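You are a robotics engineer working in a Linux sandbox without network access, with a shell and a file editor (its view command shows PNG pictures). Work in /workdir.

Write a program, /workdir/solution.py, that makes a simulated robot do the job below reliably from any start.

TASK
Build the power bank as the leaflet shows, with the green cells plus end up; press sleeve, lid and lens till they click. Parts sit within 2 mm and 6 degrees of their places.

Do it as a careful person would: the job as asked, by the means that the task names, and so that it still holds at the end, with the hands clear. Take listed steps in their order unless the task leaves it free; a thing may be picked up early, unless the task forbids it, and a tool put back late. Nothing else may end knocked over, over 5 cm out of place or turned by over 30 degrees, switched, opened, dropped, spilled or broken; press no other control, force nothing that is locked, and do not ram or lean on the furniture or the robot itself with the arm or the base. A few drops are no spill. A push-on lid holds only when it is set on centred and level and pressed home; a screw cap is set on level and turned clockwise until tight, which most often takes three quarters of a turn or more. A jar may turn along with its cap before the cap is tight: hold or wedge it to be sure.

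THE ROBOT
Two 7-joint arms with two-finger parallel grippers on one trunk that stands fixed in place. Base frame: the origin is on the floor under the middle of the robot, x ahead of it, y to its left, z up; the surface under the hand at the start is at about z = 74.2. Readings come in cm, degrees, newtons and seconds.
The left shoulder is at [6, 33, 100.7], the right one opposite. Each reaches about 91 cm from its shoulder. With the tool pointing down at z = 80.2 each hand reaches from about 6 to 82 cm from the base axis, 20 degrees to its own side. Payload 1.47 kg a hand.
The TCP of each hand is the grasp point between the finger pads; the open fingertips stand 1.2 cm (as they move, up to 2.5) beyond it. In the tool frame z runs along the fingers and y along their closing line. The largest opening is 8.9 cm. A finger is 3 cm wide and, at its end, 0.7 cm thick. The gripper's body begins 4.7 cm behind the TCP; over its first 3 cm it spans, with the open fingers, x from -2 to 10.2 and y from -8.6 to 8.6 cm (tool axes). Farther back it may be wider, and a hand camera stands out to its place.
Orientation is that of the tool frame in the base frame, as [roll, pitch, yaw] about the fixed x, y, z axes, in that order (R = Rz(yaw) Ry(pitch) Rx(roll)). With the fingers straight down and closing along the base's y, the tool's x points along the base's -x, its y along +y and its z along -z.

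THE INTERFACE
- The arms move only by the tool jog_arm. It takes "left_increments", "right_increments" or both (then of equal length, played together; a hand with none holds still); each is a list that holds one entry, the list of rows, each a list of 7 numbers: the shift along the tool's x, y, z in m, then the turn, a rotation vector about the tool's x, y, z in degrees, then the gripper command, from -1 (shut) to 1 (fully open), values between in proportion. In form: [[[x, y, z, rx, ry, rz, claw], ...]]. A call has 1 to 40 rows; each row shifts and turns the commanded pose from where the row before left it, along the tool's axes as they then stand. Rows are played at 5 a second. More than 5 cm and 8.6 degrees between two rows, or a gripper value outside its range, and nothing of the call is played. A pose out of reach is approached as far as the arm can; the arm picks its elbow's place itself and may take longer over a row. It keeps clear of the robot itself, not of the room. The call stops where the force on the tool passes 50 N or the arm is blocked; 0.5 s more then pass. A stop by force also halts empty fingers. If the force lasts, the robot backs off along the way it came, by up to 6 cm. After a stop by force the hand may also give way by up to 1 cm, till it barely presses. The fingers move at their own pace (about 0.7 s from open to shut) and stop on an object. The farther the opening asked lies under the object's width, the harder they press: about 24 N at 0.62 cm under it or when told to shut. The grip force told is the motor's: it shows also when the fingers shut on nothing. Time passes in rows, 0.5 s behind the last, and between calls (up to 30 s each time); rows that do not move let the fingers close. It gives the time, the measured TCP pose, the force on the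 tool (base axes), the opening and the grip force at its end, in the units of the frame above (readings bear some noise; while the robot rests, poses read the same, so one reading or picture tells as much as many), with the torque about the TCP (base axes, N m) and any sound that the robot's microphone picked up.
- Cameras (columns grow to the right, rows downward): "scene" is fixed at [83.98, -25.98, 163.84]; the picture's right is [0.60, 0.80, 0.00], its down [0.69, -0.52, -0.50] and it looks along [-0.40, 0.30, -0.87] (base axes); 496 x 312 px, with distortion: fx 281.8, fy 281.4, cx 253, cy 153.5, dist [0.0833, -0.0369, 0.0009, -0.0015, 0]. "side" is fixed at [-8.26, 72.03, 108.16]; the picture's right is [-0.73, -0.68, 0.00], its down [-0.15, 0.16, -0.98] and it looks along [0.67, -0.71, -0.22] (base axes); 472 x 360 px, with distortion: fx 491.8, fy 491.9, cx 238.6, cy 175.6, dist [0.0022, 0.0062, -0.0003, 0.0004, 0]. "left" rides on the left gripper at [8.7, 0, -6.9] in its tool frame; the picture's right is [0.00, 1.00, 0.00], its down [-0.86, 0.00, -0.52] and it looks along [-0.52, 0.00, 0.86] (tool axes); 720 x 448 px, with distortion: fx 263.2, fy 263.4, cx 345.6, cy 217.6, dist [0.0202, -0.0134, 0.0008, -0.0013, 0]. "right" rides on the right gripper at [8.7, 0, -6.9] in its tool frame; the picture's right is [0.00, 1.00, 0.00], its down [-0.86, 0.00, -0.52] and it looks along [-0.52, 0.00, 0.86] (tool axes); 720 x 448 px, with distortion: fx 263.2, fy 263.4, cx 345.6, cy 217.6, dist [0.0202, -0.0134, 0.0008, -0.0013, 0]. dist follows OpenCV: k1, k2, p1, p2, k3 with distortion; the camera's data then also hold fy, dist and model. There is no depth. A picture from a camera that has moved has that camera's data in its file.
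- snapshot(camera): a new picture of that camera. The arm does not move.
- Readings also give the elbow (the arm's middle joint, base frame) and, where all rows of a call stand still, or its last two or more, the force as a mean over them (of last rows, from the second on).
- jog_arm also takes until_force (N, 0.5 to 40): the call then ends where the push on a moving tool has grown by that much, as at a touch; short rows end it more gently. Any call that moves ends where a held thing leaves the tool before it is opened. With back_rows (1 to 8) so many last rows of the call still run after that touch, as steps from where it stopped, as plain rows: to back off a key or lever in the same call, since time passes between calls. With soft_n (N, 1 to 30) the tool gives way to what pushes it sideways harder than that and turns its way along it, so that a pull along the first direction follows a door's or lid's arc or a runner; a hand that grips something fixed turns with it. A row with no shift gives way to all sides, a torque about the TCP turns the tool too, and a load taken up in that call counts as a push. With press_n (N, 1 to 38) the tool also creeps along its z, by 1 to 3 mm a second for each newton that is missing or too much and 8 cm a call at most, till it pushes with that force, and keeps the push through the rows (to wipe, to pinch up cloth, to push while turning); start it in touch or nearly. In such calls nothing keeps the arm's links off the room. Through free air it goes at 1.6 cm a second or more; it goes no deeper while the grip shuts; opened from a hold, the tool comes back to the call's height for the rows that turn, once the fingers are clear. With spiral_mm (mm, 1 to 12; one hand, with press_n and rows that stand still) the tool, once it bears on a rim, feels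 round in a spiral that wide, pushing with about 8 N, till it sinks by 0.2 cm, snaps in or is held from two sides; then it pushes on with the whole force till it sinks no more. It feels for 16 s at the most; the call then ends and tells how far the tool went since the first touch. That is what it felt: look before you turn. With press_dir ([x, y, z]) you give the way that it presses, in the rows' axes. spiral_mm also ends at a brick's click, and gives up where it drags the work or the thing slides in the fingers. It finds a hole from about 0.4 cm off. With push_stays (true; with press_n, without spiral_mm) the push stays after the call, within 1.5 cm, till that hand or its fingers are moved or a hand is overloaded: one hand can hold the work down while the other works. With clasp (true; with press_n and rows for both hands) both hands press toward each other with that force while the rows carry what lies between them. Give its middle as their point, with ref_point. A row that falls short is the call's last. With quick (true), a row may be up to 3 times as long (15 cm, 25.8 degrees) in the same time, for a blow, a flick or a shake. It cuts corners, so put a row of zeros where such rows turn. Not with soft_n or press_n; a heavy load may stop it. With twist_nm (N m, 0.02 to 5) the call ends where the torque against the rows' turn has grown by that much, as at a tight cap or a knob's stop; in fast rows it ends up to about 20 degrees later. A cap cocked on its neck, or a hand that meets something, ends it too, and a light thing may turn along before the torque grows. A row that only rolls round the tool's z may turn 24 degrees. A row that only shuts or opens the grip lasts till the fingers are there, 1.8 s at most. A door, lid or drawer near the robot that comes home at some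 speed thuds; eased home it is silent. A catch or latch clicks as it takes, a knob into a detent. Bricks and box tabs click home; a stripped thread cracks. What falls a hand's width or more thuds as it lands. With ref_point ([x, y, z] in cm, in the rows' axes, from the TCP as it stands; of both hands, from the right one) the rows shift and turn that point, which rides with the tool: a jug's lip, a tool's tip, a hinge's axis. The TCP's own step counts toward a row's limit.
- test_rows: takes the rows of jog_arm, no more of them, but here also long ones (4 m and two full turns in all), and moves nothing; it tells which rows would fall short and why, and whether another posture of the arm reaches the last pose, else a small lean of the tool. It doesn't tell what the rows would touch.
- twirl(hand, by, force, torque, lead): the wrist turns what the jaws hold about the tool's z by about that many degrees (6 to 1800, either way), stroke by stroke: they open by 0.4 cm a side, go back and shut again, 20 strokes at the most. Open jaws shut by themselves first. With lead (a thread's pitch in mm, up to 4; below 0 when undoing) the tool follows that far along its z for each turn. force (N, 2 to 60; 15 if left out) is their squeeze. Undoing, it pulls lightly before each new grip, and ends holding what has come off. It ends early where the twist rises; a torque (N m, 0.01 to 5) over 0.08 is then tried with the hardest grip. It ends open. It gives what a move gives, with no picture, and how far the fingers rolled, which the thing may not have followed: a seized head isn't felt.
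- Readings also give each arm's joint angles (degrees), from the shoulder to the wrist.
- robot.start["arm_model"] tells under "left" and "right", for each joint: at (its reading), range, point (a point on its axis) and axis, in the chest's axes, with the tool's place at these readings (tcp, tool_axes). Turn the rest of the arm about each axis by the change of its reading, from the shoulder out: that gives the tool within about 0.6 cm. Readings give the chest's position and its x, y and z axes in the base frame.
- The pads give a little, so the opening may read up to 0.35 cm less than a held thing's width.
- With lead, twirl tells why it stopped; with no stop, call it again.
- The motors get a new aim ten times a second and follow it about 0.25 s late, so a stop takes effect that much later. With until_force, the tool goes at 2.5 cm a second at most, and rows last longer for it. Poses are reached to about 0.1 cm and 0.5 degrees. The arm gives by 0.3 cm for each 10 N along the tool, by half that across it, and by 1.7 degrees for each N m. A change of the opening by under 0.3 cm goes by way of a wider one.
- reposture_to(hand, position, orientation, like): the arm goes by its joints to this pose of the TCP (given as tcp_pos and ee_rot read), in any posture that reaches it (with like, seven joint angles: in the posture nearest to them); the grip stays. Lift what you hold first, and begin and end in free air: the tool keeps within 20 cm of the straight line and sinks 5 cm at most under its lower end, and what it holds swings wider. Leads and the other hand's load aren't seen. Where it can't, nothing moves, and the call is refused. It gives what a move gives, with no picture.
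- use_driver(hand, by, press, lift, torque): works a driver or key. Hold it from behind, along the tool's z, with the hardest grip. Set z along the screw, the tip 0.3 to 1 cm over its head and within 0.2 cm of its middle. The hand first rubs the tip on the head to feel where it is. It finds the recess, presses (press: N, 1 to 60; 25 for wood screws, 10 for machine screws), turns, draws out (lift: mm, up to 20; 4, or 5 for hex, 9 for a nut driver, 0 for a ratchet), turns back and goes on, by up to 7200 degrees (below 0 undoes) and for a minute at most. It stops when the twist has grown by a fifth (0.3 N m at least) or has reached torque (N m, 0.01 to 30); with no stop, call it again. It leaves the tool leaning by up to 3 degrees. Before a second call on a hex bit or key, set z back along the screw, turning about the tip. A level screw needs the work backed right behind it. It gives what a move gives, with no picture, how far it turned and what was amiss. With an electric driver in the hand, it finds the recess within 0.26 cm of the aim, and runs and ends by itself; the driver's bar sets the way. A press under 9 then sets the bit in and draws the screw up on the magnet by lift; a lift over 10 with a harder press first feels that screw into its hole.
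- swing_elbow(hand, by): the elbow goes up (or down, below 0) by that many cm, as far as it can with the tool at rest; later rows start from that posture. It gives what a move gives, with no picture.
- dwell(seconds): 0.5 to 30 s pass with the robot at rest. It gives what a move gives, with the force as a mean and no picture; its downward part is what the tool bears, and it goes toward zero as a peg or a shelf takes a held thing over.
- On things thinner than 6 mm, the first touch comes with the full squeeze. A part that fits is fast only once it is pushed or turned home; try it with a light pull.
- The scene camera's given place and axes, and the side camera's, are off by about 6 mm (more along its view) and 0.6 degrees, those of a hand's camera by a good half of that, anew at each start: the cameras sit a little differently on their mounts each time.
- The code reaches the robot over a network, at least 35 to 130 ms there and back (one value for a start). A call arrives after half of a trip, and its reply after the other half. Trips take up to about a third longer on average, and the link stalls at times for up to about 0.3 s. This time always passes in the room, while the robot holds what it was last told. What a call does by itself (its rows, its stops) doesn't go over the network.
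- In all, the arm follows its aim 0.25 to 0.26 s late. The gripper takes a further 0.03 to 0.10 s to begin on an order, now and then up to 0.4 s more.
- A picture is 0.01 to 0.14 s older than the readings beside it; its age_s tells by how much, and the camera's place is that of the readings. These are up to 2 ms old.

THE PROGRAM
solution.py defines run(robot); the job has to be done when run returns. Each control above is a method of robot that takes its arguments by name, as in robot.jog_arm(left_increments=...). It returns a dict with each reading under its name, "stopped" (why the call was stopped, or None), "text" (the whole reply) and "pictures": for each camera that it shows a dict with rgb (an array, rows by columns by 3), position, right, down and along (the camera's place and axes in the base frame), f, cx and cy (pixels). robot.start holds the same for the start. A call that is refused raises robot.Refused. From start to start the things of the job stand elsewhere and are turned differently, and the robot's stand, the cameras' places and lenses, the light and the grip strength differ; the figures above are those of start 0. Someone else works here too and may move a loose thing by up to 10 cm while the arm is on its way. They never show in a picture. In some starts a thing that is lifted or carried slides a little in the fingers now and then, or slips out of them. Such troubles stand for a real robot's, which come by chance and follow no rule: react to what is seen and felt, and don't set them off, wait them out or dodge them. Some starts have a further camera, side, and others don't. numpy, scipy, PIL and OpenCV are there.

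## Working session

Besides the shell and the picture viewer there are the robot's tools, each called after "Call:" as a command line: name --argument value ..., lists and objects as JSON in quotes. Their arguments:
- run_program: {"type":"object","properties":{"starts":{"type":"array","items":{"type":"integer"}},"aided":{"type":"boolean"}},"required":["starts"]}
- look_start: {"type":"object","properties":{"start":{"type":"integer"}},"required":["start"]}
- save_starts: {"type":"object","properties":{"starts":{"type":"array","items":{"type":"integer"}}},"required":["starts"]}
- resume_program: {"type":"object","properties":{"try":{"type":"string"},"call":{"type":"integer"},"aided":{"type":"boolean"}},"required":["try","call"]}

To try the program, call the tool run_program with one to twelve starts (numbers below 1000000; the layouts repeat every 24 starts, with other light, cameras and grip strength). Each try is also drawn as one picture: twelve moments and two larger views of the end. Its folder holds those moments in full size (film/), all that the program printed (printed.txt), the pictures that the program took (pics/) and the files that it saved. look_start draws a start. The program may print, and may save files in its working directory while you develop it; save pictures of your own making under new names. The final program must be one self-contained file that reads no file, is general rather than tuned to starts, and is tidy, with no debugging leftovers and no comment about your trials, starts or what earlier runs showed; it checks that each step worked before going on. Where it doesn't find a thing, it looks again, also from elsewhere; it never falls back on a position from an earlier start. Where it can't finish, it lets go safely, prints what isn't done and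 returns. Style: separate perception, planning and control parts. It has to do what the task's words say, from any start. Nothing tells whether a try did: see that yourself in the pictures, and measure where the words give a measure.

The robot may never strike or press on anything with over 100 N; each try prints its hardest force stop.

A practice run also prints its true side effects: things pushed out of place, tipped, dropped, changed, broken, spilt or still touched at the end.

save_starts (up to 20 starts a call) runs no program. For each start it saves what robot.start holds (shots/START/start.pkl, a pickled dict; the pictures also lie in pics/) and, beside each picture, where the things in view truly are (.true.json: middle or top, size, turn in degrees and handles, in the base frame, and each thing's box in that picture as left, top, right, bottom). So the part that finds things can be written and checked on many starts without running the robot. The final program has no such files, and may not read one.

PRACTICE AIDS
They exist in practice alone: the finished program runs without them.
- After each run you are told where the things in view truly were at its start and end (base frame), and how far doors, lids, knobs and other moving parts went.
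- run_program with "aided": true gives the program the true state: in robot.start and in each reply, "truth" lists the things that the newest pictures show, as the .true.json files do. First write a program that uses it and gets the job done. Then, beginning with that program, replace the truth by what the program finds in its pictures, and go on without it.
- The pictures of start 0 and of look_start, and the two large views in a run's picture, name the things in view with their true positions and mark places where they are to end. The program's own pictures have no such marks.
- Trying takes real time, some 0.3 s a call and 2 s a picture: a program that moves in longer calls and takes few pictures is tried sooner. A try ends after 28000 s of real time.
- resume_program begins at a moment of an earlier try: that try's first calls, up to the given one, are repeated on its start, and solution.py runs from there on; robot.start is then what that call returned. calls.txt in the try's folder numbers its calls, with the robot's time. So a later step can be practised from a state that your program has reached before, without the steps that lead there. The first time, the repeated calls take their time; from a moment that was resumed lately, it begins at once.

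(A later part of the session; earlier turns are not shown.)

```bash
cd /workdir && cat src/d_view.py src/e_fit.py
```

```text
# ======================================================================================
# Perception: pictures
# ======================================================================================


class View:
    """One picture of a hand's camera, with the lens and the place it was taken from."""

    def __init__(self, side, picture, tool, opening, mount=(0,) * 6):
        self.side, self.tool, self.opening = side, tool, opening
        self.rgb = np.ascontiguousarray(picture["rgb"])
        self.focal = np.array([picture["f"], picture.get("fy", picture["f"])], float)
        self.centre = np.array([picture["cx"], picture["cy"]], float)
        self.bend = [float(value) for value in picture.get("dist", [0] * 5)]
        self.told = shift(*picture["position"])
        self.told[:3, :3] = Rotation.from_matrix(
            np.transpose([picture["right"], picture["down"], picture["along"]])).as_matrix()
        self.gain, self.rates, self.blinds = None, None, []
        self.correct(mount)

    def correct(self, mount):
        """Applies the camera's true seat on its mount, and masks out the hand's own fingers."""
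        self.pose = self.told @ motion(mount)
        self.eye = self.pose[:3, 3]
        self.clear = np.zeros(self.rgb.shape[:2], np.uint8)
        self.clear[2:-2, 2:-2] = 1
        for piece in finger_pieces(self.opening) + [PALM]:
            hull = cv2.convexHull(np.int32(self.project(place(self.tool, piece))))
            cv2.fillConvexPoly(self.clear, hull, 0)
        self.clear = cv2.erode(self.clear, np.ones((5, 5), np.uint8))

    def project(self, points, precision=np.float64):
        back = inverse(self.pose).astype(precision)
        seen = back[:3, :3] @ points.reshape(-1, 3).T.astype(precision) + back[:3, 3:]
        x, y = flat = np.clip(seen[:2] / np.maximum(seen[2], 0.1), -3, 3)
        k1, k2, p1, p2, k3 = self.bend
        r = np.minimum(x * x + y * y, 3.0)
        flat = flat * (1 + r * (k1 + r * (k2 + r * k3)) + 2 * p2 * x + 2 * p1 * y)
        flat += np.array([[p2], [p1]], precision) * r
        flat = flat * self.focal.astype(precision)[:, None] + self.centre.astype(precision)[:, None]
        return flat.T.reshape(points.shape[:-1] + (2,))

    def directions(self, pixels):
        """The pixels' lines of sight in the camera's own frame."""
        matrix = np.diag([*self.focal, 1.0])
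        matrix[:2, 2] = self.centre
        flat = cv2.undistortPointsIter(np.reshape(pixels, (-1, 1, 2)).astype(float), matrix,
                                       np.array(self.bend), None, None, (3, 20, 1e-8)).reshape(-1, 2)
        return unit(np.c_[flat, np.ones(len(flat))])

    def sees(self, pixels):
        return sample(self.clear, pixels, cv2.INTER_NEAREST) > 0

    def mat_colour(self):
        """The colour of the mat in this picture, and the share of the picture it fills."""
        pixels = np.float32(self.rgb[::4, ::4])[self.clear[::4, ::4] > 0] + 1
        red, green, blue = pixels.T
        mat = (green > 1.2 * red) & (green > 0.9 * blue) & (blue > 0.9 * red) & (green > 35)
        return (np.median(pixels[mat], 0) if mat.any() else PALETTE["mat"]), mat.mean()

    def develop(self, gain):
        """Evens out the camera's cast and rates each pixel, 0 to 100, for each of the colours."""
        self.gain = np.float32(gain)
        image = cv2.GaussianBlur(self.rgb * self.gain, (0, 0), 0.7) + 8
        red, blue = np.log(image[..., 0] / image[..., 1]), np.log(image[..., 2] / image[..., 1])
        light = np.log(image[..., 1] / 123)
        blown = ramp(self.rgb.min(-1).astype(np.float32), 200, 235)
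        plain = np.maximum(ramp(np.hypot(red + 0.07, blue + 0.07), 0.3, 0.17), blown)
        warm = ramp(red - blue, 0.14, 0.32) * ramp(red, -0.22, -0.06) * ramp(blue, -0.05, -0.18)
        reddish = ramp(red + 0.65 * blue, -0.15, -0.08)
        bluish = ramp(blue, -0.02, 0.14) * ramp(red, -0.08, -0.2) * (1 - blown)
        dark = plain * ramp(light, -0.05, -0.35)
        rates = {
            "mat": ramp(np.hypot((red + 0.44) / 1.6, blue + 0.23), 0.1, 0.06)
            * ramp(light, -0.9, -0.6) * ramp(light, 0.6, 0.45),
            "white": plain * ramp(light, -0.15, 0.15),
            "metal": plain * ramp(light, -0.6, -0.2),
            "grey": dark,
            "black": np.maximum(dark, ramp(light, -1.0, -1.5) * (1 - bluish)),
            "green": ramp(blue - 0.43 * red, -0.11, -0.2) * ramp(red, -0.14, -0.27),
            "pcb": ramp(blue, -0.22, -0.32) * ramp(red, -0.2, -0.35),
            "yellow": warm * (1 - reddish),
            "orange": warm * reddish,
            "blue": bluish}
        self.rates = np.stack([np.uint8(100 * rates[colour]) for colour in COLOURS], -1)

    def lookup(self, points):
        """Row and column of the points' pixels; those outside land on the masked border."""
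        pixels = np.rint(self.project(points, np.float32)).astype(np.int32)
        rows, columns = self.clear.shape
        return np.clip(pixels[..., 1], 0, rows - 1), np.clip(pixels[..., 0], 0, columns - 1)

    def without(self, things):
        """This view with some things masked out."""
        view = copy.copy(self)
        view.clear = self.clear.copy()
        for thing in things:
            if (place(inverse(self.pose), thing.hull)[:, 2] > 1).all():
                hull = cv2.convexHull(np.int32(self.project(thing.hull)))
                cv2.fillConvexPoly(view.clear, hull, 0)
                cv2.polylines(view.clear, [hull], True, 0, 5)
        return view

    def shaded(self):
        """This view, allowing that whatever lies deep between the fingers may look dark."""
        side, view = self.opening / 2, copy.copy(self)
        gap = block((-PAD, PAD, -side, side, fingertip(self.opening) - 0.6),
                    (-PAD, PAD, -side, side, -1), 1)
        zone = np.zeros_like(self.clear)
        cv2.fillConvexPoly(zone, cv2.convexHull(np.int32(self.project(place(self.tool, gap)))), 1)
        rates, view.rates = self.rates[zone > 0], self.rates.copy()
        white, metal, black = (COLOURS.index(colour) for colour in ("white", "metal", "black"))
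        rates[:, white] = rates[:, metal]
        view.rates[zone > 0, 1:] = np.maximum(rates[:, 1:], rates[:, [black]])
        return view

    def behind(self, things):
        """This view, knowing of things that may hide others."""
        view = copy.copy(self)
        view.blinds = self.blinds + [copy.copy(thing) for thing in things]
        return view

    def shows(self, points):
        """Which of the points are not hidden by the boxes round those things."""
        shown = np.ones(len(points), bool)
        for thing in self.blinds:
            back = inverse(thing.pose @ shift(*thing.shape.middle))
            start = place(back, points)
            way = place(back, self.eye) - start + 1e-9
            walls = np.sign(way) * (np.r_[thing.shape.half, thing.shape.height / 2] + 0.05)
            enter, leave = ((-walls - start) / way).max(1), ((walls - start) / way).min(1)
            shown &= np.maximum(enter, 0) + 0.25 / np.linalg.norm(way, axis=1) > np.minimum(leave, 1)
        return shown


def sample(image, pixels, how=cv2.INTER_LINEAR):
    """The image's values at any array of pixel positions; zero outside of it."""
    count = pixels.size // 2
    flat = np.zeros((-(-max(count, 1) // 1024) * 1024, 2), np.float32)
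    flat[:count] = pixels.reshape(-1, 2)
    values = cv2.remap(image, flat.reshape(-1, 1024, 2), None, how)
    return values.reshape(len(flat), -1)[:count].reshape(pixels.shape[:-1] + image.shape[2:])


def landmarks(view, plane, half, cell):
    """SIFT points of the picture as laid flat on a plane: places, directions, descriptors."""
    steps = np.arange(-half, half, cell)
    points = place(plane, grid(steps, steps, [0.0])[:, :, 0])
    pixels = view.project(points)
    steep = np.abs(unit(view.eye - points) @ plane[:3, 2]) > 0.5
    mask = cv2.erode(np.uint8(view.sees(pixels) & steep), np.ones((11, 11), np.uint8))
    flat = sample(cv2.cvtColor(view.rgb, cv2.COLOR_RGB2GRAY), pixels, cv2.INTER_CUBIC)
    sift = cv2.SIFT_create(contrastThreshold=0.012, enable_precise_upscale=True)
    found = {key.pt: key for key in sift.detect(flat, mask) if key.size > 2.5}
    keys = sorted(found.values(), key=lambda key: -key.response)[:900]
    for key in keys:
        key.angle = 0
    keys, descriptors = sift.compute(flat, keys)
    if len(keys) < 2:
        return np.zeros((2, 3)), np.zeros((2, 3)), np.zeros((2, 128), np.float32)
    places = place(plane, [(key.pt[1] * cell - half, key.pt[0] * cell - half, 0) for key in keys])
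    return places, view.directions(view.project(places)), np.float32(unit(descriptors))


def pair_landmarks(marks, reach):
    """Landmarks seen in two views: both views' numbers and both directions."""
    pairs = [np.zeros((0, 8))]
    for (i, a), (j, b) in itertools.combinations(enumerate(marks), 2):
        gap = (a[0] ** 2).sum(1)[:, None] + (b[0] ** 2).sum(1) - 2 * a[0] @ b[0].T
        likeness = np.where(gap < reach ** 2, a[2] @ b[2].T, 0)
        rows, best = np.arange(len(likeness)), likeness.argmax(1)
        mutual = likeness.argmax(0)[best] == rows
        first = likeness[rows, best]
        likeness[rows, best] = 0
        good = mutual & (first > 0.86) & (1 - first < 0.55 * (1 - likeness.max(1)))
        pairs.append(np.c_[np.tile([i, j], (good.sum(), 1)), a[1][good], b[1][best[good]]])
    pairs = np.vstack(pairs)
    return pairs[:, 0].astype(int), pairs[:, 1].astype(int), pairs[:, 2:5], pairs[:, 5:]


def intersect(first, second, from_first, from_second):
    """Where pairs of sight lines meet: the points, the miss in radians, the sine between."""
    a = np.einsum("nij,nj->ni", first[:, :3, :3], from_first)
    b = np.einsum("nij,nj->ni", second[:, :3, :3], from_second)
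    base, across = second[:, :3, 3] - first[:, :3, 3], np.cross(a, b)
    sine = np.maximum(np.linalg.norm(across, axis=1), 1e-6)
    across /= sine[:, None]
    along_a = (np.cross(base, b) * across).sum(1) / sine
    along_b = (np.cross(base, a) * across).sum(1) / sine
    points = first[:, :3, 3] + (a * along_a[:, None] + base + b * along_b[:, None]) / 2
    return points, (base * across).sum(1) / (np.hypot(along_a, along_b) + 1e-6), sine


def balance(views):
    """Finds each camera's gains, from the mat's colour, and develops the views with them."""
    gains = {}
    for side in {view.side for view in views}:
        own = [view for view in views if view.side == side]
        colours = sorted((view.mat_colour() for view in own), key=lambda found: -found[1])
        gains[side] = PALETTE["mat"] / np.median([colour for colour, _ in colours[:7]], 0)
        for view in own:
            view.develop(gains[side])
    return gains


def calibrate(views):
    """Finds how each camera sits on its hand, by making the views of the table agree.

    Each view may also differ a little from its reading. The views are corrected in place.
    """
    marks = []
    for view in views:
        ahead = unit(view.pose[:3, 2] - Z)
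        middle = view.eye + ahead * (GROUND - view.eye[2]) / ahead[2]
        marks.append(landmarks(view, shift(*middle), 28, 0.085))
    i, j, from_i, from_j = pair_landmarks(marks, 3.5)
    told = np.array([view.told for view in views])
    sides = sorted({view.side for view in views})
    shares = np.c_[[[view.side == side for side in sides] for view in views], np.eye(len(views))]
    spread = np.r_[np.tile([0.3, 0.3, 0.5, 0.4, 0.4, 0.4], len(sides)),
                   np.tile([0.04, 0.04, 0.04, 0.1, 0.1, 0.1], len(views))]
    unknown = np.zeros((shares.shape[1], 6))

    def errors(first, second):
        points, miss, sine = intersect(first, second, from_i, from_j)
        return np.c_[miss / 0.001, (points[:, 2] - GROUND) * sine / 0.06], points, sine

    for scale in (16, 16, 8, 8, 4, 4, 2, 2, 1.5, 1.5, 1.5):
        poses = told @ motion(shares @ unknown)
        error, points, sine = errors(poses[i], poses[j])
        sound = (np.abs(points[:, 2] - GROUND - 3) < 5) & (sine > 0.15)
        weight = sound[:, None] / (1 + (error / scale) ** 2) ** 2
        on_mat = np.zeros(len(i), bool)
        for k, view in enumerate(views):
            around = points[i == k, None] + 0.6 * np.array([X, Y, -X, -Y])
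            on_mat[i == k] = view.rates[view.lookup(around)][..., 0].min(-1) > 50
        weight[:, 1] *= weight[:, 0] * on_mat
        jacobian = np.zeros((len(i), 2, len(unknown), 6))
        for axis, nudge in enumerate(motion(np.eye(6) * 1e-3)):
            for number, moved in ((i, errors(poses[i] @ nudge, poses[j])),
                                  (j, errors(poses[i], poses[j] @ nudge))):
                jacobian[..., axis] += (moved[0] - error)[..., None] * shares[number, None] / 1e-3
        jacobian = jacobian.reshape(2 * len(i), -1)
        weighted = jacobian.T * weight.ravel() * 0.3
        unknown -= np.linalg.solve(weighted @ jacobian + np.diag(spread ** -2),
                                   weighted @ error.ravel() + unknown.ravel() / spread ** 2
                                   ).reshape(-1, 6)
    for view, mount in zip(views, shares @ unknown):
        view.correct(mount)
    return dict(zip(sides, unknown))


# ======================================================================================
# Perception: poses
# ======================================================================================

FREE = (0.4, 0.4, 0.4, 8, 8, 8)
LEVEL = (0.4, 0.4, 0.03, 0.4, 0.4, 8)
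SEATED = (0.15, 0.15, 0.1, 1.5, 1.5, 2)
WORKSPACE = np.array([(28, -50, GROUND), (90, 56, GROUND + 10.4)])


def nudged(pose, steps, pivot):
    """The pose moved by small steps along and about the axes of a pivot."""
    return pivot @ motion(steps) @ (inverse(pivot) @ pose)


def best_views(shape, pose, views, count):
    """The nearest views that show most of the part."""
    points = place(pose, shape.cloud[::len(shape.cloud) // 40])
    worth = [view.clear[view.lookup(points)].mean() ** 2
             / np.linalg.norm(view.eye - points.mean(0)) ** 2 for view in views]
    return [views[k] for k in np.argsort(worth)[::-1][:count] if worth[k] > 5e-5]


class Palette:
    """The colours that some views should show of a shape near some pose."""

    def __init__(self, shape, pose, views):
        self.shape, self.samples, self.most = shape, [], 1e-9
        for view in views:
            sight = place(inverse(pose), view.eye) - shape.middle
            points, colours = shape.template(sight)
            weight = 1 / (np.linalg.norm(sight) ** 2 * len(points))
            shown = view.shows(place(pose, points))
            self.samples.append((view, points[shown], colours[shown], weight))
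            self.most += weight * len(points)

    def tally(self, poses):
        """For each pose and colour, and last for the part's outside: the hits and the tries."""
        hits, tries = np.zeros((2, len(poses), len(COLOURS) + 1))
        for view, points, colours, weight in self.samples:
            rows, columns = view.lookup(place(poses, points))
            rates = view.rates[rows, columns, np.where(colours < 0, self.shape.colour, colours)]
            clear, groups = view.clear[rows, columns], weight * np.eye(len(COLOURS) + 1)[colours]
            hits += (clear * np.where(colours < 0, 100 - rates, rates) / 100) @ groups
            tries += clear @ groups
        return hits, tries

    def likeness(self, poses):
        """How well the views bear out each of the poses, from -1 to 1."""
        hits, tries = self.tally(poses)
        return (2 * hits - tries).sum(1) / (tries.sum(1) + 0.03 * self.most)

    def verdict(self, pose):
        """A stricter figure, from 0 to 1, in which each of the colours has to be there."""
        hits, tries = (row[0] for row in self.tally(pose[None]))
        powers = np.sqrt(tries) / (np.sqrt(tries).sum() + 1e-9)
        shown = tries.sum() / self.most
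        return np.prod((0.02 + hits / (tries + 1e-9)) ** powers) * ramp(shown, 0.05, 0.25)


def match_colours(shape, pose, views, spread, pivot=None, rounds=8):
    """Draws poses round the given one, ever closer round those whose colours match best."""
    pivot = shift(*place(pose, shape.middle)) if pivot is None else pivot
    random, palette = np.random.default_rng(0), Palette(shape, pose, views)
    mean, scatter = np.zeros(6), np.diag(np.square(spread, dtype=float))
    for _ in range(rounds):
        steps = np.r_[[mean], random.multivariate_normal(mean, scatter, 110, method="cholesky")]
        score = palette.likeness(nudged(pose, steps, pivot))
        elite = steps[np.argsort(0.004 * ((steps / spread) ** 2).sum(1) - score)[:16]]
        scatter = 0.7 * (elite - mean).T @ (elite - mean) / len(elite) + 0.2 * scatter
        mean = elite.mean(0)
    return nudged(pose, mean, pivot)


class Outline:
    """The edges that one view should show of a shape near some pose."""

    def __init__(self, shape, pose, view):
        edges = shape.edges(place(inverse(pose), view.eye))
        shown = view.shows(place(pose, edges[0] + 0.1 * edges[2]))
        self.points, self.tangents, self.outward, faces, self.prisms, self.folds = (
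            column[shown] for column in edges)
        own, around, bare = (np.array(column)[self.prisms] for column in zip(*[
            (PALETTE[p.colour], PALETTE[p.on], p.on == "mat") for p in shape.prisms]))
        within, beyond = (own * (0.55 + 0.45 * np.maximum(normals @ pose[2, :3], 0))[:, None]
                          for normals in (faces, self.outward))
        self.inner, self.outer = within, np.where(self.folds[:, None], beyond, around)
        self.bare, self.view, self.image = bare & ~self.folds, view, np.float32(view.rgb)

    def contrast(self, beyond, colours):
        """How the colour should change inward across each edge, given what lies beyond it.

        A change of hue counts for more than one of brightness, which a shadow also makes.
        """
        other = self.bare & (sample(self.view.rates[..., 0], beyond) < 30) & \
            (np.linalg.norm(colours - self.inner, axis=1) > 40)
        outer = np.where(other[:, None], colours, self.outer)
        change, brighter = self.inner - outer, unit(outer)
        return unit(change - 0.8 * brighter * (change * brighter).sum(1, keepdims=True))

    def measure(self, pose, reach):
        """The edges' normals in the picture, how far off they lie, weights, and what is clear."""
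        pixels, ahead, outside = (self.view.project(place(pose, self.points + 0.02 * way))
                                  for way in (0, self.tangents, self.outward))
        along = (ahead - pixels) / 0.02
        normals = unit(along[:, ::-1] * [1, -1])
        normals *= np.sign(((outside - pixels) * normals).sum(1))[:, None]
        steps = np.arange(-reach - 1.5, reach + 1.6, 0.5)
        lines = pixels[:, None] + steps[:, None] * normals[:, None]
        profile = sample(self.image, lines + np.multiply.outer([-1, 0, 1], unit(along)[:, None]))
        profile = profile.mean(0) * self.view.gain
        profile = np.einsum("nsc,nc->ns", profile, self.contrast(lines[:, -1], profile[:, -1]))
        slope = ndimage.gaussian_filter1d(-profile, 1.4, axis=1, order=1, mode="nearest") * 2
        before, here, after = slope[:, 1:-3], slope[:, 2:-2], slope[:, 3:-1]
        peaks = np.where((here > before) & (here >= after), here, 0)
        peak = (np.sqrt(np.maximum(peaks, 0)) * np.exp(-(steps[2:-2] / reach) ** 2)).argmax(1)
        a, b, c = (values[np.arange(len(peak)), peak] for values in (before, peaks, after))
        offsets = steps[2:-2][peak] + np.clip((c - a) / np.maximum(2 * b - a - c, 1e-6), -1, 1) / 4
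        clear = self.view.sees(lines[:, [1, len(steps) // 2, -2]]).all(1)
        clear = clear * np.where(self.folds, 0.4, 1)
        length = np.minimum(np.linalg.norm(along, axis=1) / 12, 1)
        return normals, offsets, ramp(b, 1.5, 10) * clear * length, clear


def match_edges(shape, pose, views, spread, pivot=None, expected=None):
    """Moves the pose till its edges lie on those of the pictures.

    `spread` tells how far it may stray from the expected pose. Also returns the share of
    the edges in view that were found.
    """
    expected = pose if expected is None else expected
    pivot = shift(*place(expected, shape.middle)) if pivot is None else pivot
    step = step_of(inverse(pivot) @ pose @ inverse(expected) @ pivot)
    stiffness, found = np.asarray(spread, float) ** -2, 0.0
    outlines = [Outline(shape, pose, view) for view in views]
    for reach, scale in ((4, 2.5), (3, 1.5), (2.5, 1.0), (2, 0.7), (2, 0.7)):
        poses = nudged(expected, step + np.r_[[np.zeros(6)], np.eye(6) * 0.01], pivot)
        normal, pull, hits, shown = np.diag(stiffness), -stiffness * step, 0, 1e-9
        for outline in outlines:
            normals, offsets, weight, clear = outline.measure(poses[0], reach)
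            pixels = outline.view.project(place(poses, outline.points))
            jacobian = ((pixels[1:] - pixels[0]) * normals).sum(-1) / 0.01
            hits += (clear * (weight > 0) * (np.abs(offsets) < 1.2)).sum()
            shown += clear.sum()
            weight = weight / (1 + (offsets / scale) ** 2) ** 1.5 * 0.6
            normal += (jacobian * weight) @ jacobian.T
            pull += jacobian @ (weight * offsets)
        step, found = step + np.linalg.solve(normal, pull), hits / shown
    return nudged(expected, step, pivot), found


class Volume:
    """For each small cell over the table, the per cent of the views that show each colour there."""

    CELL, RIM = 1 / 3, 36

    def __init__(self, views):
        self.axes = [np.arange(low, high, self.CELL) for low, high in zip(*WORKSPACE)]
        self.ground = grid(*self.axes[:2], [0.0])[:, :, 0]
        rows, columns, layers = (len(axis) for axis in self.axes)
        self.count = np.zeros((rows, columns, layers), np.uint8)
        self.share = np.zeros((len(COLOURS), layers, rows + 2 * self.RIM, columns + 2 * self.RIM),
                              np.uint8)
        flat = self.ground.reshape(-1, 3)
        reaches = [np.flatnonzero(np.linalg.norm(flat - view.eye * [1, 1, 0], axis=1) < 32)
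                   for view in views]
        for layer, level in enumerate(self.axes[2]):
            sums, count = np.zeros((len(flat), len(COLOURS)), np.uint16), np.zeros(len(flat), np.uint8)
            for view, near in zip(views, reaches):
                pixels = view.lookup(flat[near] + level * Z)
                sums[near] += view.rates[pixels] * view.clear[pixels][:, None]
                count[near] += view.clear[pixels]
            self.count[..., layer] = count.reshape(rows, columns)
            self.share[:, layer, self.RIM:-self.RIM, self.RIM:-self.RIM] = \
                (sums.T // np.maximum(count, 2)).reshape(-1, rows, columns)

    def votes(self, colour):
        return np.moveaxis(self.share[COLOURS.index(colour), :, self.RIM:-self.RIM,
                                      self.RIM:-self.RIM], 0, -1)

    def mat(self):
        """The low and the high corner of the mat."""
        seen = self.votes("mat")[..., 0] > 60
        spans = [axis[seen.sum(1 - k) > 20] for k, axis in enumerate(self.axes[:2])]
        return np.transpose([(span.min(), span.max()) for span in spans])

    def mean(self, colour, points):
        """For each place on the table, the colour's mean share at points that lie so round it."""
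        rim, (layers, rows, columns) = self.RIM, self.share.shape[1:]
        total = np.zeros(self.count.shape[:2], np.uint16)
        for x, y, z in np.rint((points - Z * GROUND) / self.CELL).astype(int):
            total += self.share[colour, min(max(z, 0), layers - 1),
                                rim + x:rows - rim + x, rim + y:columns - rim + y]
        return total * np.float32(0.01 / len(points))

    def candidates(self, shape, number):
        """The poses at which the shape matches the colours best: so many for each of its rests."""
        found = []
        for attitude, lift in shape.rests:
            rest = shape.resting(attitude, lift)
            groups, halo = shape.probes(rest)
            powers = np.sqrt([len(points) for points in groups.values()])
            plumb = abs(rest[2, 2]) > 0.99
            period = 1 if plumb and shape.round else 180 if plumb and shape.twofold else 360
            poses = [turn(Z, yaw) @ rest for yaw in range(0, period, 10)]
            scores = np.array([
                np.prod([(self.mean(colour, place(pose, points)) + 0.05) ** power
                         for (colour, points), power in zip(groups.items(), powers / powers.sum())],
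                        axis=0) * (1 - 0.8 * self.mean(shape.colour, place(pose, halo)))
                for pose in poses])
            peaks = np.argwhere((scores == ndimage.maximum_filter(scores, 7, mode="wrap"))
                                & (scores > 0.2))
            found += [shift(self.axes[0][x], self.axes[1][y]) @ poses[k]
                      for k, x, y in peaks[np.argsort(-scores[tuple(peaks.T)])[:number]]]
        return found
```

```bash
cd /workdir && cat src/f_find.py src/g_scene.py
```

```text
@dataclass(eq=False)
class Thing:
    """A part at its pose, how well the pictures bore that out, and those still true to it."""
    shape: Shape
    pose: np.ndarray
    quality: float = 0.0
    views: list = field(default_factory=list)

    @property
    def middle(self):
        return place(self.pose, self.shape.middle)

    @property
    def cloud(self):
        return place(self.pose, self.shape.cloud)

    @property
    def hull(self):
        return place(self.pose, self.shape.hull)


def settled(shape, pose):
    """The pose set square, and onto the mat if it nearly lies on it; None if it leans."""
    up, face = pose[2, :3], shape.face_up(pose)
    if face @ up < np.cos(np.radians(7)):
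        return None
    square = pose.copy()
    square[:3, :3] = pose[:3, :3] @ Rotation.align_vectors(up, face)[0].as_matrix()
    square = shift(*(place(pose, shape.middle) - place(square, shape.middle))) @ square
    lift = place(square, shape.hull)[:, 2].min() - GROUND
    ground = 0 if lift > -0.12 else BARE_TABLE - GROUND
    return shift(z=ground - lift) @ square if lift < 0.25 else square


def judge(shape, pose, views, edges):
    """One figure for how well both the colours and the edges bear out a pose."""
    return np.sqrt(Palette(shape, pose, views).verdict(pose) * edges)


def fit(shape, pose, views):
    """The thing as it best matches the views, from a pose that is a few mm off."""
    pose, edges = match_edges(shape, match_colours(shape, pose, views, FREE), views, FREE)
    square = settled(shape, pose)
    if square is not None:
        square, square_edges = match_edges(shape, square, views, LEVEL)
        if square_edges > edges - 0.04:
            pose, edges = square, square_edges
    return Thing(shape, pose, judge(shape, pose, views, edges), views)


def remeasure(thing, views):
    """The thing as fresh views show it. Unless it has slid, its earlier views still count."""
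    seen = follow(thing, views)
    if seen.quality < 0.6:
        seen = max(seen, follow(follow(thing, views, np.multiply(LEVEL, (3, 3, 1, 1, 1, 2))), views),
                   key=lambda found: found.quality)
    plain = abs(thing.hull[:, 2].min() - GROUND) < 0.08 and \
        thing.shape.face_up(thing.pose) @ thing.pose[2, :3] > np.cos(np.radians(1))
    if not plain and thing.views and np.linalg.norm(seen.middle - thing.middle) < 0.5:
        seen = fit(thing.shape, thing.pose, views + thing.views[:4])
    return replace(seen, pose=untwisted(seen.pose, thing.pose)) if thing.shape.round else seen


def follow(thing, views, spread=LEVEL):
    """The thing as new views show it, if it has at most slid a little."""
    pose = match_colours(thing.shape, thing.pose, views, spread)
    pose, edges = match_edges(thing.shape, pose, views, spread, expected=thing.pose)
    return Thing(thing.shape, slid(thing, pose), judge(thing.shape, pose, views, edges), views)


def slid(thing, pose):
    """The thing's own pose, shifted and turned on the level till its top agrees with another."""
    top, change = np.r_[thing.middle[:2], thing.hull[:, 2].max()], pose @ inverse(thing.pose)
    return standing(*place(change, top)[:2], 0, yaw_of(change)) @ shift(*-top[:2]) @ thing.pose


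def refuted(thing, view, shown=0.3, matching=0.25):
    """Whether a view shows so much of a thing's place, and next to none of its colours there."""
    palette = Palette(thing.shape, thing.pose, [view])
    hits, tries = (row[0] for row in palette.tally(thing.pose[None]))
    return tries.sum() > shown * palette.most and hits[1:-1].sum() < matching * tries[1:-1].sum()


def search(shape, volume, views, count, hints=(), taken=()):
    """Up to so many things of one shape, the best first. `hints` are poses worth a look."""
    rough = []
    for pose in [*hints, *volume.candidates(shape, 30 // len(shape.rests) + 2 * count)]:
        near = best_views(shape, pose, views, 5)
        if len(near) > 1:
            pose = match_colours(shape, pose, near, np.multiply(FREE, 1.5), rounds=3)
            rough.append(Thing(shape, pose, Palette(shape, pose, near).verdict(pose)))
    found, tries = [], 7 + 3 * count
    for guess in sorted(rough, key=lambda thing: -thing.quality):
        sure = [thing for thing in found if thing.quality > 0.75]
        if tries and len(sure) < count and not overlap(guess, [*sure, *taken]):
            found.append(fit(shape, guess.pose, best_views(shape, guess.pose, views, 6)))
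            tries -= 1
    kept = []
    for thing in sorted(found, key=lambda thing: -thing.quality):
        if thing.quality > 0.5 and not overlap(thing, [*kept, *taken]):
            kept.append(thing)
    return kept[:count]


def overlap(thing, others):
    """Whether a thing would share its room with any of some others."""
    for other in others:
        shape = other.shape
        core = np.r_[shape.half, shape.height / 2] * (0.8 if shape.round else 1)
        inside = np.abs(place(inverse(other.pose), thing.cloud) - shape.middle) < core
        if inside.all(1).mean() > 0.06 or np.linalg.norm(thing.middle - other.middle) < 1.2:
            return True
    return False


def mark_shown(shape, pose, views):
    """Over 0 as far as the views show the white triangle on the front, under 0 as they don't."""
    patch = np.array([(0, 0, 0), (0.15, 0, 0), (-0.15, 0, 0), (0, 0, 0.15), (0, 0, -0.15)])
    points = place(pose, shape.mark + np.vstack([patch, patch + 1.7 * X, patch - 1.7 * X]))
    total = 0.0
    for view in views:
        sight = view.eye - points[0]
        pixels, facing = view.project(points), unit(sight) @ -pose[:3, 1]
        if facing > 0.2 and view.sees(pixels).all() and view.shows(points).all():
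            red = sample(view.rgb, pixels)[:, 0].reshape(3, -1).mean(1) * view.gain[0] + 10
            total += np.clip(np.log(red[0] / red[1:].max()) - 0.35, -0.35, 0.35) * \
                facing * 900 / (sight @ sight)
    return total


def face_front(thing, views):
    """Turns the pose round if the mark is on its back. Returns how sure that is."""
    turned = thing.pose @ turn(Z, 180)
    lead = mark_shown(thing.shape, thing.pose, views) - mark_shown(thing.shape, turned, views)
    if lead < 0:
        thing.pose = turned
    return abs(lead)


def print_lead(pose, views):
    """Over 0 if the cell's print runs up to the pose's top end, where its plus sign belongs."""
    angles, levels = np.radians(np.arange(0, 360, 6)), np.arange(0.45, 6.1, 0.1)
    outward = np.c_[np.cos(angles), np.sin(angles), 0 * angles]
    points = place(pose, 0.9 * outward[:, None] + np.outer(levels, Z))
    sums, weights = np.zeros((3, len(angles))), np.full(len(angles), 0.05)
    for view in views:
        pixels, sight = view.project(points), view.eye - place(pose, CELL.middle)
        light = np.log(sample(view.rgb, pixels)[..., 1] + 8.0)
        low, mid, high = light[:, :7].mean(1), light[:, 10:-10].mean(1), light[:, -7:].mean(1)
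        steps = np.array([low - high, low - mid, high - mid])
        steps -= (np.roll(steps, 4, 1) + np.roll(steps, -4, 1)) / 2
        clear = view.sees(pixels) & view.shows(points.reshape(-1, 3)).reshape(light.shape)
        facing = ndimage.minimum_filter1d(
            ramp(outward @ (unit(sight) @ pose[:3, :3]), 0.05, 0.8) * clear.all(1), 9, mode="wrap")
        weight = facing ** 2 * (25 / np.linalg.norm(sight)) ** 4
        sums, weights = sums + weight * steps, weights + weight
    across, from_low, from_high = ndimage.uniform_filter1d(sums / weights, 3, mode="wrap")
    return np.minimum(across, from_low).max() - np.minimum(-across, from_high).max()


def plus_up(cell, views):
    """Turns the pose over if the cell's plus end is its bottom. Returns how sure that is."""
    lead = print_lead(cell.pose, views)
    if lead < (-0.05 if cell.pose[2, 2] > 0.95 else 0):
        cell.pose = cell.pose @ shift(z=CELL.height) @ turn(X, 180)
    return abs(lead)


def seen_in_hand(shape, expected, view, carried):
    """Where a held part lies in the tool frame, and how well the view bears that out.

    Just gripped, it is at a known depth; once carried, it may have slid towards the fingertips.
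    It is not taken to have swung between the pads unless that fits the view clearly better.
    """
    start, views, fits = view.tool @ expected, [view.shaded()], []
    pads = view.tool @ shift(z=fingertip(view.opening) - 0.6)
    steady = (0.02, 0.04, 0.4, 0.2, 0.3, 0.2) if carried else (0.2, 0.05, 0.02, 0.2, 0.4, 0.2)
    for spread, doubt in ((steady, 0), (np.maximum(steady, (0.2, 0, 0, 0, 8, 0)), 0.15)):
        for pose in (start, match_colours(shape, start, views, spread, pads)):
            pose, edges = match_edges(shape, pose, views, spread, pads, start)
            fits.append((judge(shape, pose, views, edges) - doubt, inverse(view.tool) @ pose))
    return max(fits, key=lambda found: found[0])[::-1]


class Scene:
    """What lies where: the loose parts, the bank as far as it is built, and all the rest."""

    def __init__(self):
        self.loose, self.built, self.racks, self.doubtful = [], {}, [], []
        self.mat, self.leaflet, self.pack, self.clutter = None, None, None, np.zeros((0, 3))

    @property
    def things(self):
        return [*self.racks, *self.built.values(), *self.loose]

    @property
    def foot(self):
        return self.built[STEPS[0]]

    def missing(self):
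        """The shapes of which fewer are known than the bank needs."""
        known = [thing.shape for thing in self.things]
        needed = [step.shape for step in STEPS]
        return [shape for shape in dict.fromkeys(needed) if known.count(shape) < needed.count(shape)]

    def seat(self, step):
        """Where a step's part belongs, as told by the part that it rests on."""
        guide = self.guide(step)
        origin = STEPS[1].seat[2] * Z if guide.shape is CELL_PACK else next(
            done.seat for done, thing in self.built.items() if thing is guide)
        return guide.pose @ shift(*np.subtract(step.seat, origin))

    def guide(self, step):
        if step.shape is CAP:
            return self.pack
        shape = {CELL: FOOT, BOARD: CAP, SLEEVE: CAP, LID: SLEEVE, LENS: LID}[step.shape]
        return next(thing for thing in self.built.values() if thing.shape is shape)

    def sits(self, step, thing, rise=0.0):
        """Whether a part lies in a step's place, or at most so much too high in it."""
        seat = self.seat(step)
        x, y, z = place(inverse(seat), thing.middle) - step.shape.middle
        askew = min(angle_between(pose, thing.pose) for pose in fitting(step.shape, seat, thing.pose))
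        return thing.shape is step.shape and np.hypot(x, y) < 0.35 and abs(z) < 0.2 + rise and \
            askew < 6 and tilt_of(thing.pose) < (5 if step.shape.round or rise else 1.8)

    def in_place(self, step):
        """A loose part that already lies in a step's place, pressed home or not; or None."""
        return next((thing for thing in self.loose if self.sits(step, thing, 0.3 * bool(step.catches))), None)

    def add(self, step, thing):
        self.loose = [other for other in self.loose if other is not thing]
        self.built[step] = thing
        self.pack = Thing(CELL_PACK, self.foot.pose @ shift(z=STEPS[1].seat[2]))

    def move_bank(self, change):
        for thing in [*self.built.values(), self.pack]:
            thing.pose = change @ thing.pose

    def screened(self, thing, views):
        """The views, knowing of what can hide a thing; not of what only holds or encloses it."""
        blinds = [other for other in self.things if other is not thing]
        if thing.shape is not CELL and thing not in self.loose:
            order = [step.shape for step in STEPS]
            rank = order.index(CELL if thing.shape is CELL_PACK else thing.shape)
            blinds = [other for other in blinds if other not in self.built.values()
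                      or order.index(other.shape) > rank
                      or (other.shape, thing.shape) in ((FOOT, CELL_PACK), (CAP, SLEEVE))]
        return [view.behind(blinds) for view in views]

    def lying_on(self, thing):
        """The loose part, if any, that lies on this one."""
        for other in self.loose:
            over = place(inverse(thing.pose), other.cloud)
            if other is not thing and other.hull[:, 2].min() > thing.hull[:, 2].min() - 0.3 and \
                    (np.abs(over[:, :2]) < thing.shape.half).all(1).mean() > 0.08 and \
                    thing.pose[2, 2] > 0.9 and other.middle[2] > thing.middle[2] + 0.2:
                return other
        return None

    def gone(self, view, near, held=None):
        """A loose part near a point that the view should show and does not, if there is one."""
        for thing in self.loose:
            if thing is not held and np.linalg.norm(thing.middle - near) < 18 and \
                    refuted(thing, self.screened(thing, [view])[0], 0.7, 0.06):
                return thing
        return None

    def read(self, views):
        """Finds everything anew."""
        self.find_parts(views)
        self.find_clutter(views)

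    def find_parts(self, views):
        volume = Volume(views)
        if self.mat is None:
            self.mat = volume.mat()
            self.leaflet = find_leaflet(views, self.mat[1, 0])
        earlier, self.loose, self.doubtful = self.things, [], []
        self.racks = [follow(replace(rack, pose=standing(*rack.pose[:2, 3], GROUND, yaw_of(rack.pose))),
                             rack.views) for rack in search(RACK, volume, views, 1)]
        if self.built:
            self.find_bank(volume, views)
        for shape in (BOARD, FOOT, SLEEVE, CAP, LID, LENS, CELL):
            steps = [step for step in STEPS if step.shape is shape and step not in self.built]
            hints = [thing.pose for thing in earlier if thing.shape is shape]
            if shape is CELL:
                hints += [rack.pose @ shift(x, y, 0.5) for rack in self.racks for x, y in RACK_HOLES]
            if self.built:
                hints += [self.foot.pose @ shift(*step.seat) for step in steps]
            behind = [view.behind(self.things) for view in views]
            taken = [thing for thing in self.built.values() if thing.shape is shape]
            taken += self.racks * (shape is not CELL)
            for thing in search(shape, volume, behind, len(steps), hints, taken) if steps else []:
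                if not orient(thing, behind) or thing.quality < 0.68 or tilt_of(thing.pose) > 3:
                    self.doubtful.append(thing)
                self.loose.append(thing)

    def find_bank(self, volume, views):
        """Follows the bank to where it now stands, and strikes off what has come out of it."""
        steps = sorted(self.built, key=lambda step: step.shape is not SLEEVE)
        mark = np.add(steps[0].seat, steps[0].shape.mark)
        shape = Shape("bank", [prism.moved(*step.seat) for step in steps
                               for prism in step.shape.prisms], mark)
        found = search(shape, volume, views, 1, [self.foot.pose])
        if not found:
            self.built = {}
            return
        face_front(found[0], views)
        self.move_bank(found[0].pose @ inverse(self.foot.pose))
        for step in sorted(self.built, key=STEPS.index)[:0:-1]:
            thing = self.built[step]
            near = best_views(thing.shape, thing.pose, self.screened(thing, views), 6)
            if follow(thing, near, SEATED).quality < 0.4:
                del self.built[step]
            elif step.shape is not CELL:
                break

    def find_clutter(self, views):
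        """Points in the things that are no parts: where neither mat nor table shows.

        What lies about is taken to be no higher than it is wide.
        """
        volume = Volume([view.without(self.things) for view in views])
        mat, white = volume.votes("mat"), volume.votes("white")
        ground = volume.ground[:, :, None, :2]
        inside = np.minimum(ground - self.mat[0], self.mat[1] - ground)
        solid = (mat < 15) & (mat + white < 30)
        solid[..., :5] |= (inside.min(-1) > 0.7) & (mat[..., :1] < 10) & (volume.count[..., :1] > 1)
        solid &= (volume.count > 1) & (inside[..., 0] > -2)
        solid &= np.cumsum(~solid, axis=2, dtype=np.uint8) < 4
        solid = ndimage.binary_opening(solid, np.ones((2, 2, 1), bool))
        across = ndimage.maximum_filter(ndimage.distance_transform_edt(solid[..., 4]), 13)
        solid &= volume.axes[2] < GROUND + np.maximum(1.8 * volume.CELL * across, 1.5)[..., None]
        self.clutter = WORKSPACE[0] + np.argwhere(solid) * volume.CELL
        for rack, (x, y) in itertools.product(self.racks, RACK_HOLES):
            cell = Thing(CELL, rack.pose @ shift(x, y, 0.5))
            if rusty(cell, views):
                self.clutter = np.vstack([self.clutter, place(cell.pose, CELL.skin)])


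def fitting(shape, seat, pose):
    """The poses in which a part may lie in its seat; of a round one, that nearest to a pose."""
    if shape.round:
        return [untwisted(seat, pose)]
    return [seat, seat @ turn(Z, 180)] if shape is CAP else [seat]


def rusty(cell, views):
    """Whether the brown ring on a rusty cell's top shows where this cell would end."""
    ring = place(cell.pose, CELL.height * Z + 0.55 * np.array([X, Y, -X, -Y]))
    brown = [COLOURS.index("yellow"), COLOURS.index("orange")]
    rates = [view.rates[view.lookup(ring)][:, brown].sum(1)
             for view in best_views(CELL, cell.pose, views, 6)]
    return not rates or np.mean(rates) > 8


def find_leaflet(views, beyond):
    """The middle of the leaflet's lower edge: the darkest thin line of its length behind the mat."""
    xs, ys = beyond + np.arange(-4, 14, 0.1), np.arange(-45, 45, 0.5)
    points = grid(xs, ys, [BARE_TABLE])[:, :, 0]
    total, weights = np.zeros((2, len(xs), len(ys)))
    for view in views:
        pixels = view.project(points)
        light = np.log(sample(view.rgb, pixels)[..., 1] + 8.0)
        dark = np.minimum(np.roll(light, 6, 0), np.roll(light, -6, 0)) - light
        weight = ndimage.minimum_filter1d(view.sees(pixels), 13, 0) * \
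            (30 / np.linalg.norm(points - view.eye, axis=-1)) ** 4
        total, weights = total + weight * np.clip(dark, -0.05, 0.15), weights + weight
    dark = np.float32(total / (weights + 0.02))
    dark[xs < beyond + 0.9] = 0.03
    found = []
    for yaw in np.arange(-10, 10.1, 0.5):
        slant = -ys * np.tan(np.radians(yaw))
        pixels = np.indices(dark.shape)[::-1].transpose(1, 2, 0) + np.outer(slant / 0.1, [0, 1])
        score = ndimage.uniform_filter1d(sample(dark, pixels), int(LEAFLET_WIDTH / 0.5), 1)
        i, j = np.unravel_index(score.argmax(), score.shape)
        found.append((score[i, j], xs[i] + slant[j] - 0.4, ys[j], BARE_TABLE, yaw))
    return standing(*max(found)[1:])


def orient(thing, views):
    """Tells a part's front from its back, or a cell's plus end. False if that is in doubt."""
    if thing.shape is CELL:
        return plus_up(thing, views) > 0.06 or thing.pose[2, 2] > 0.95
    return thing.shape.mark is None or face_front(thing, views) > 0.1
```

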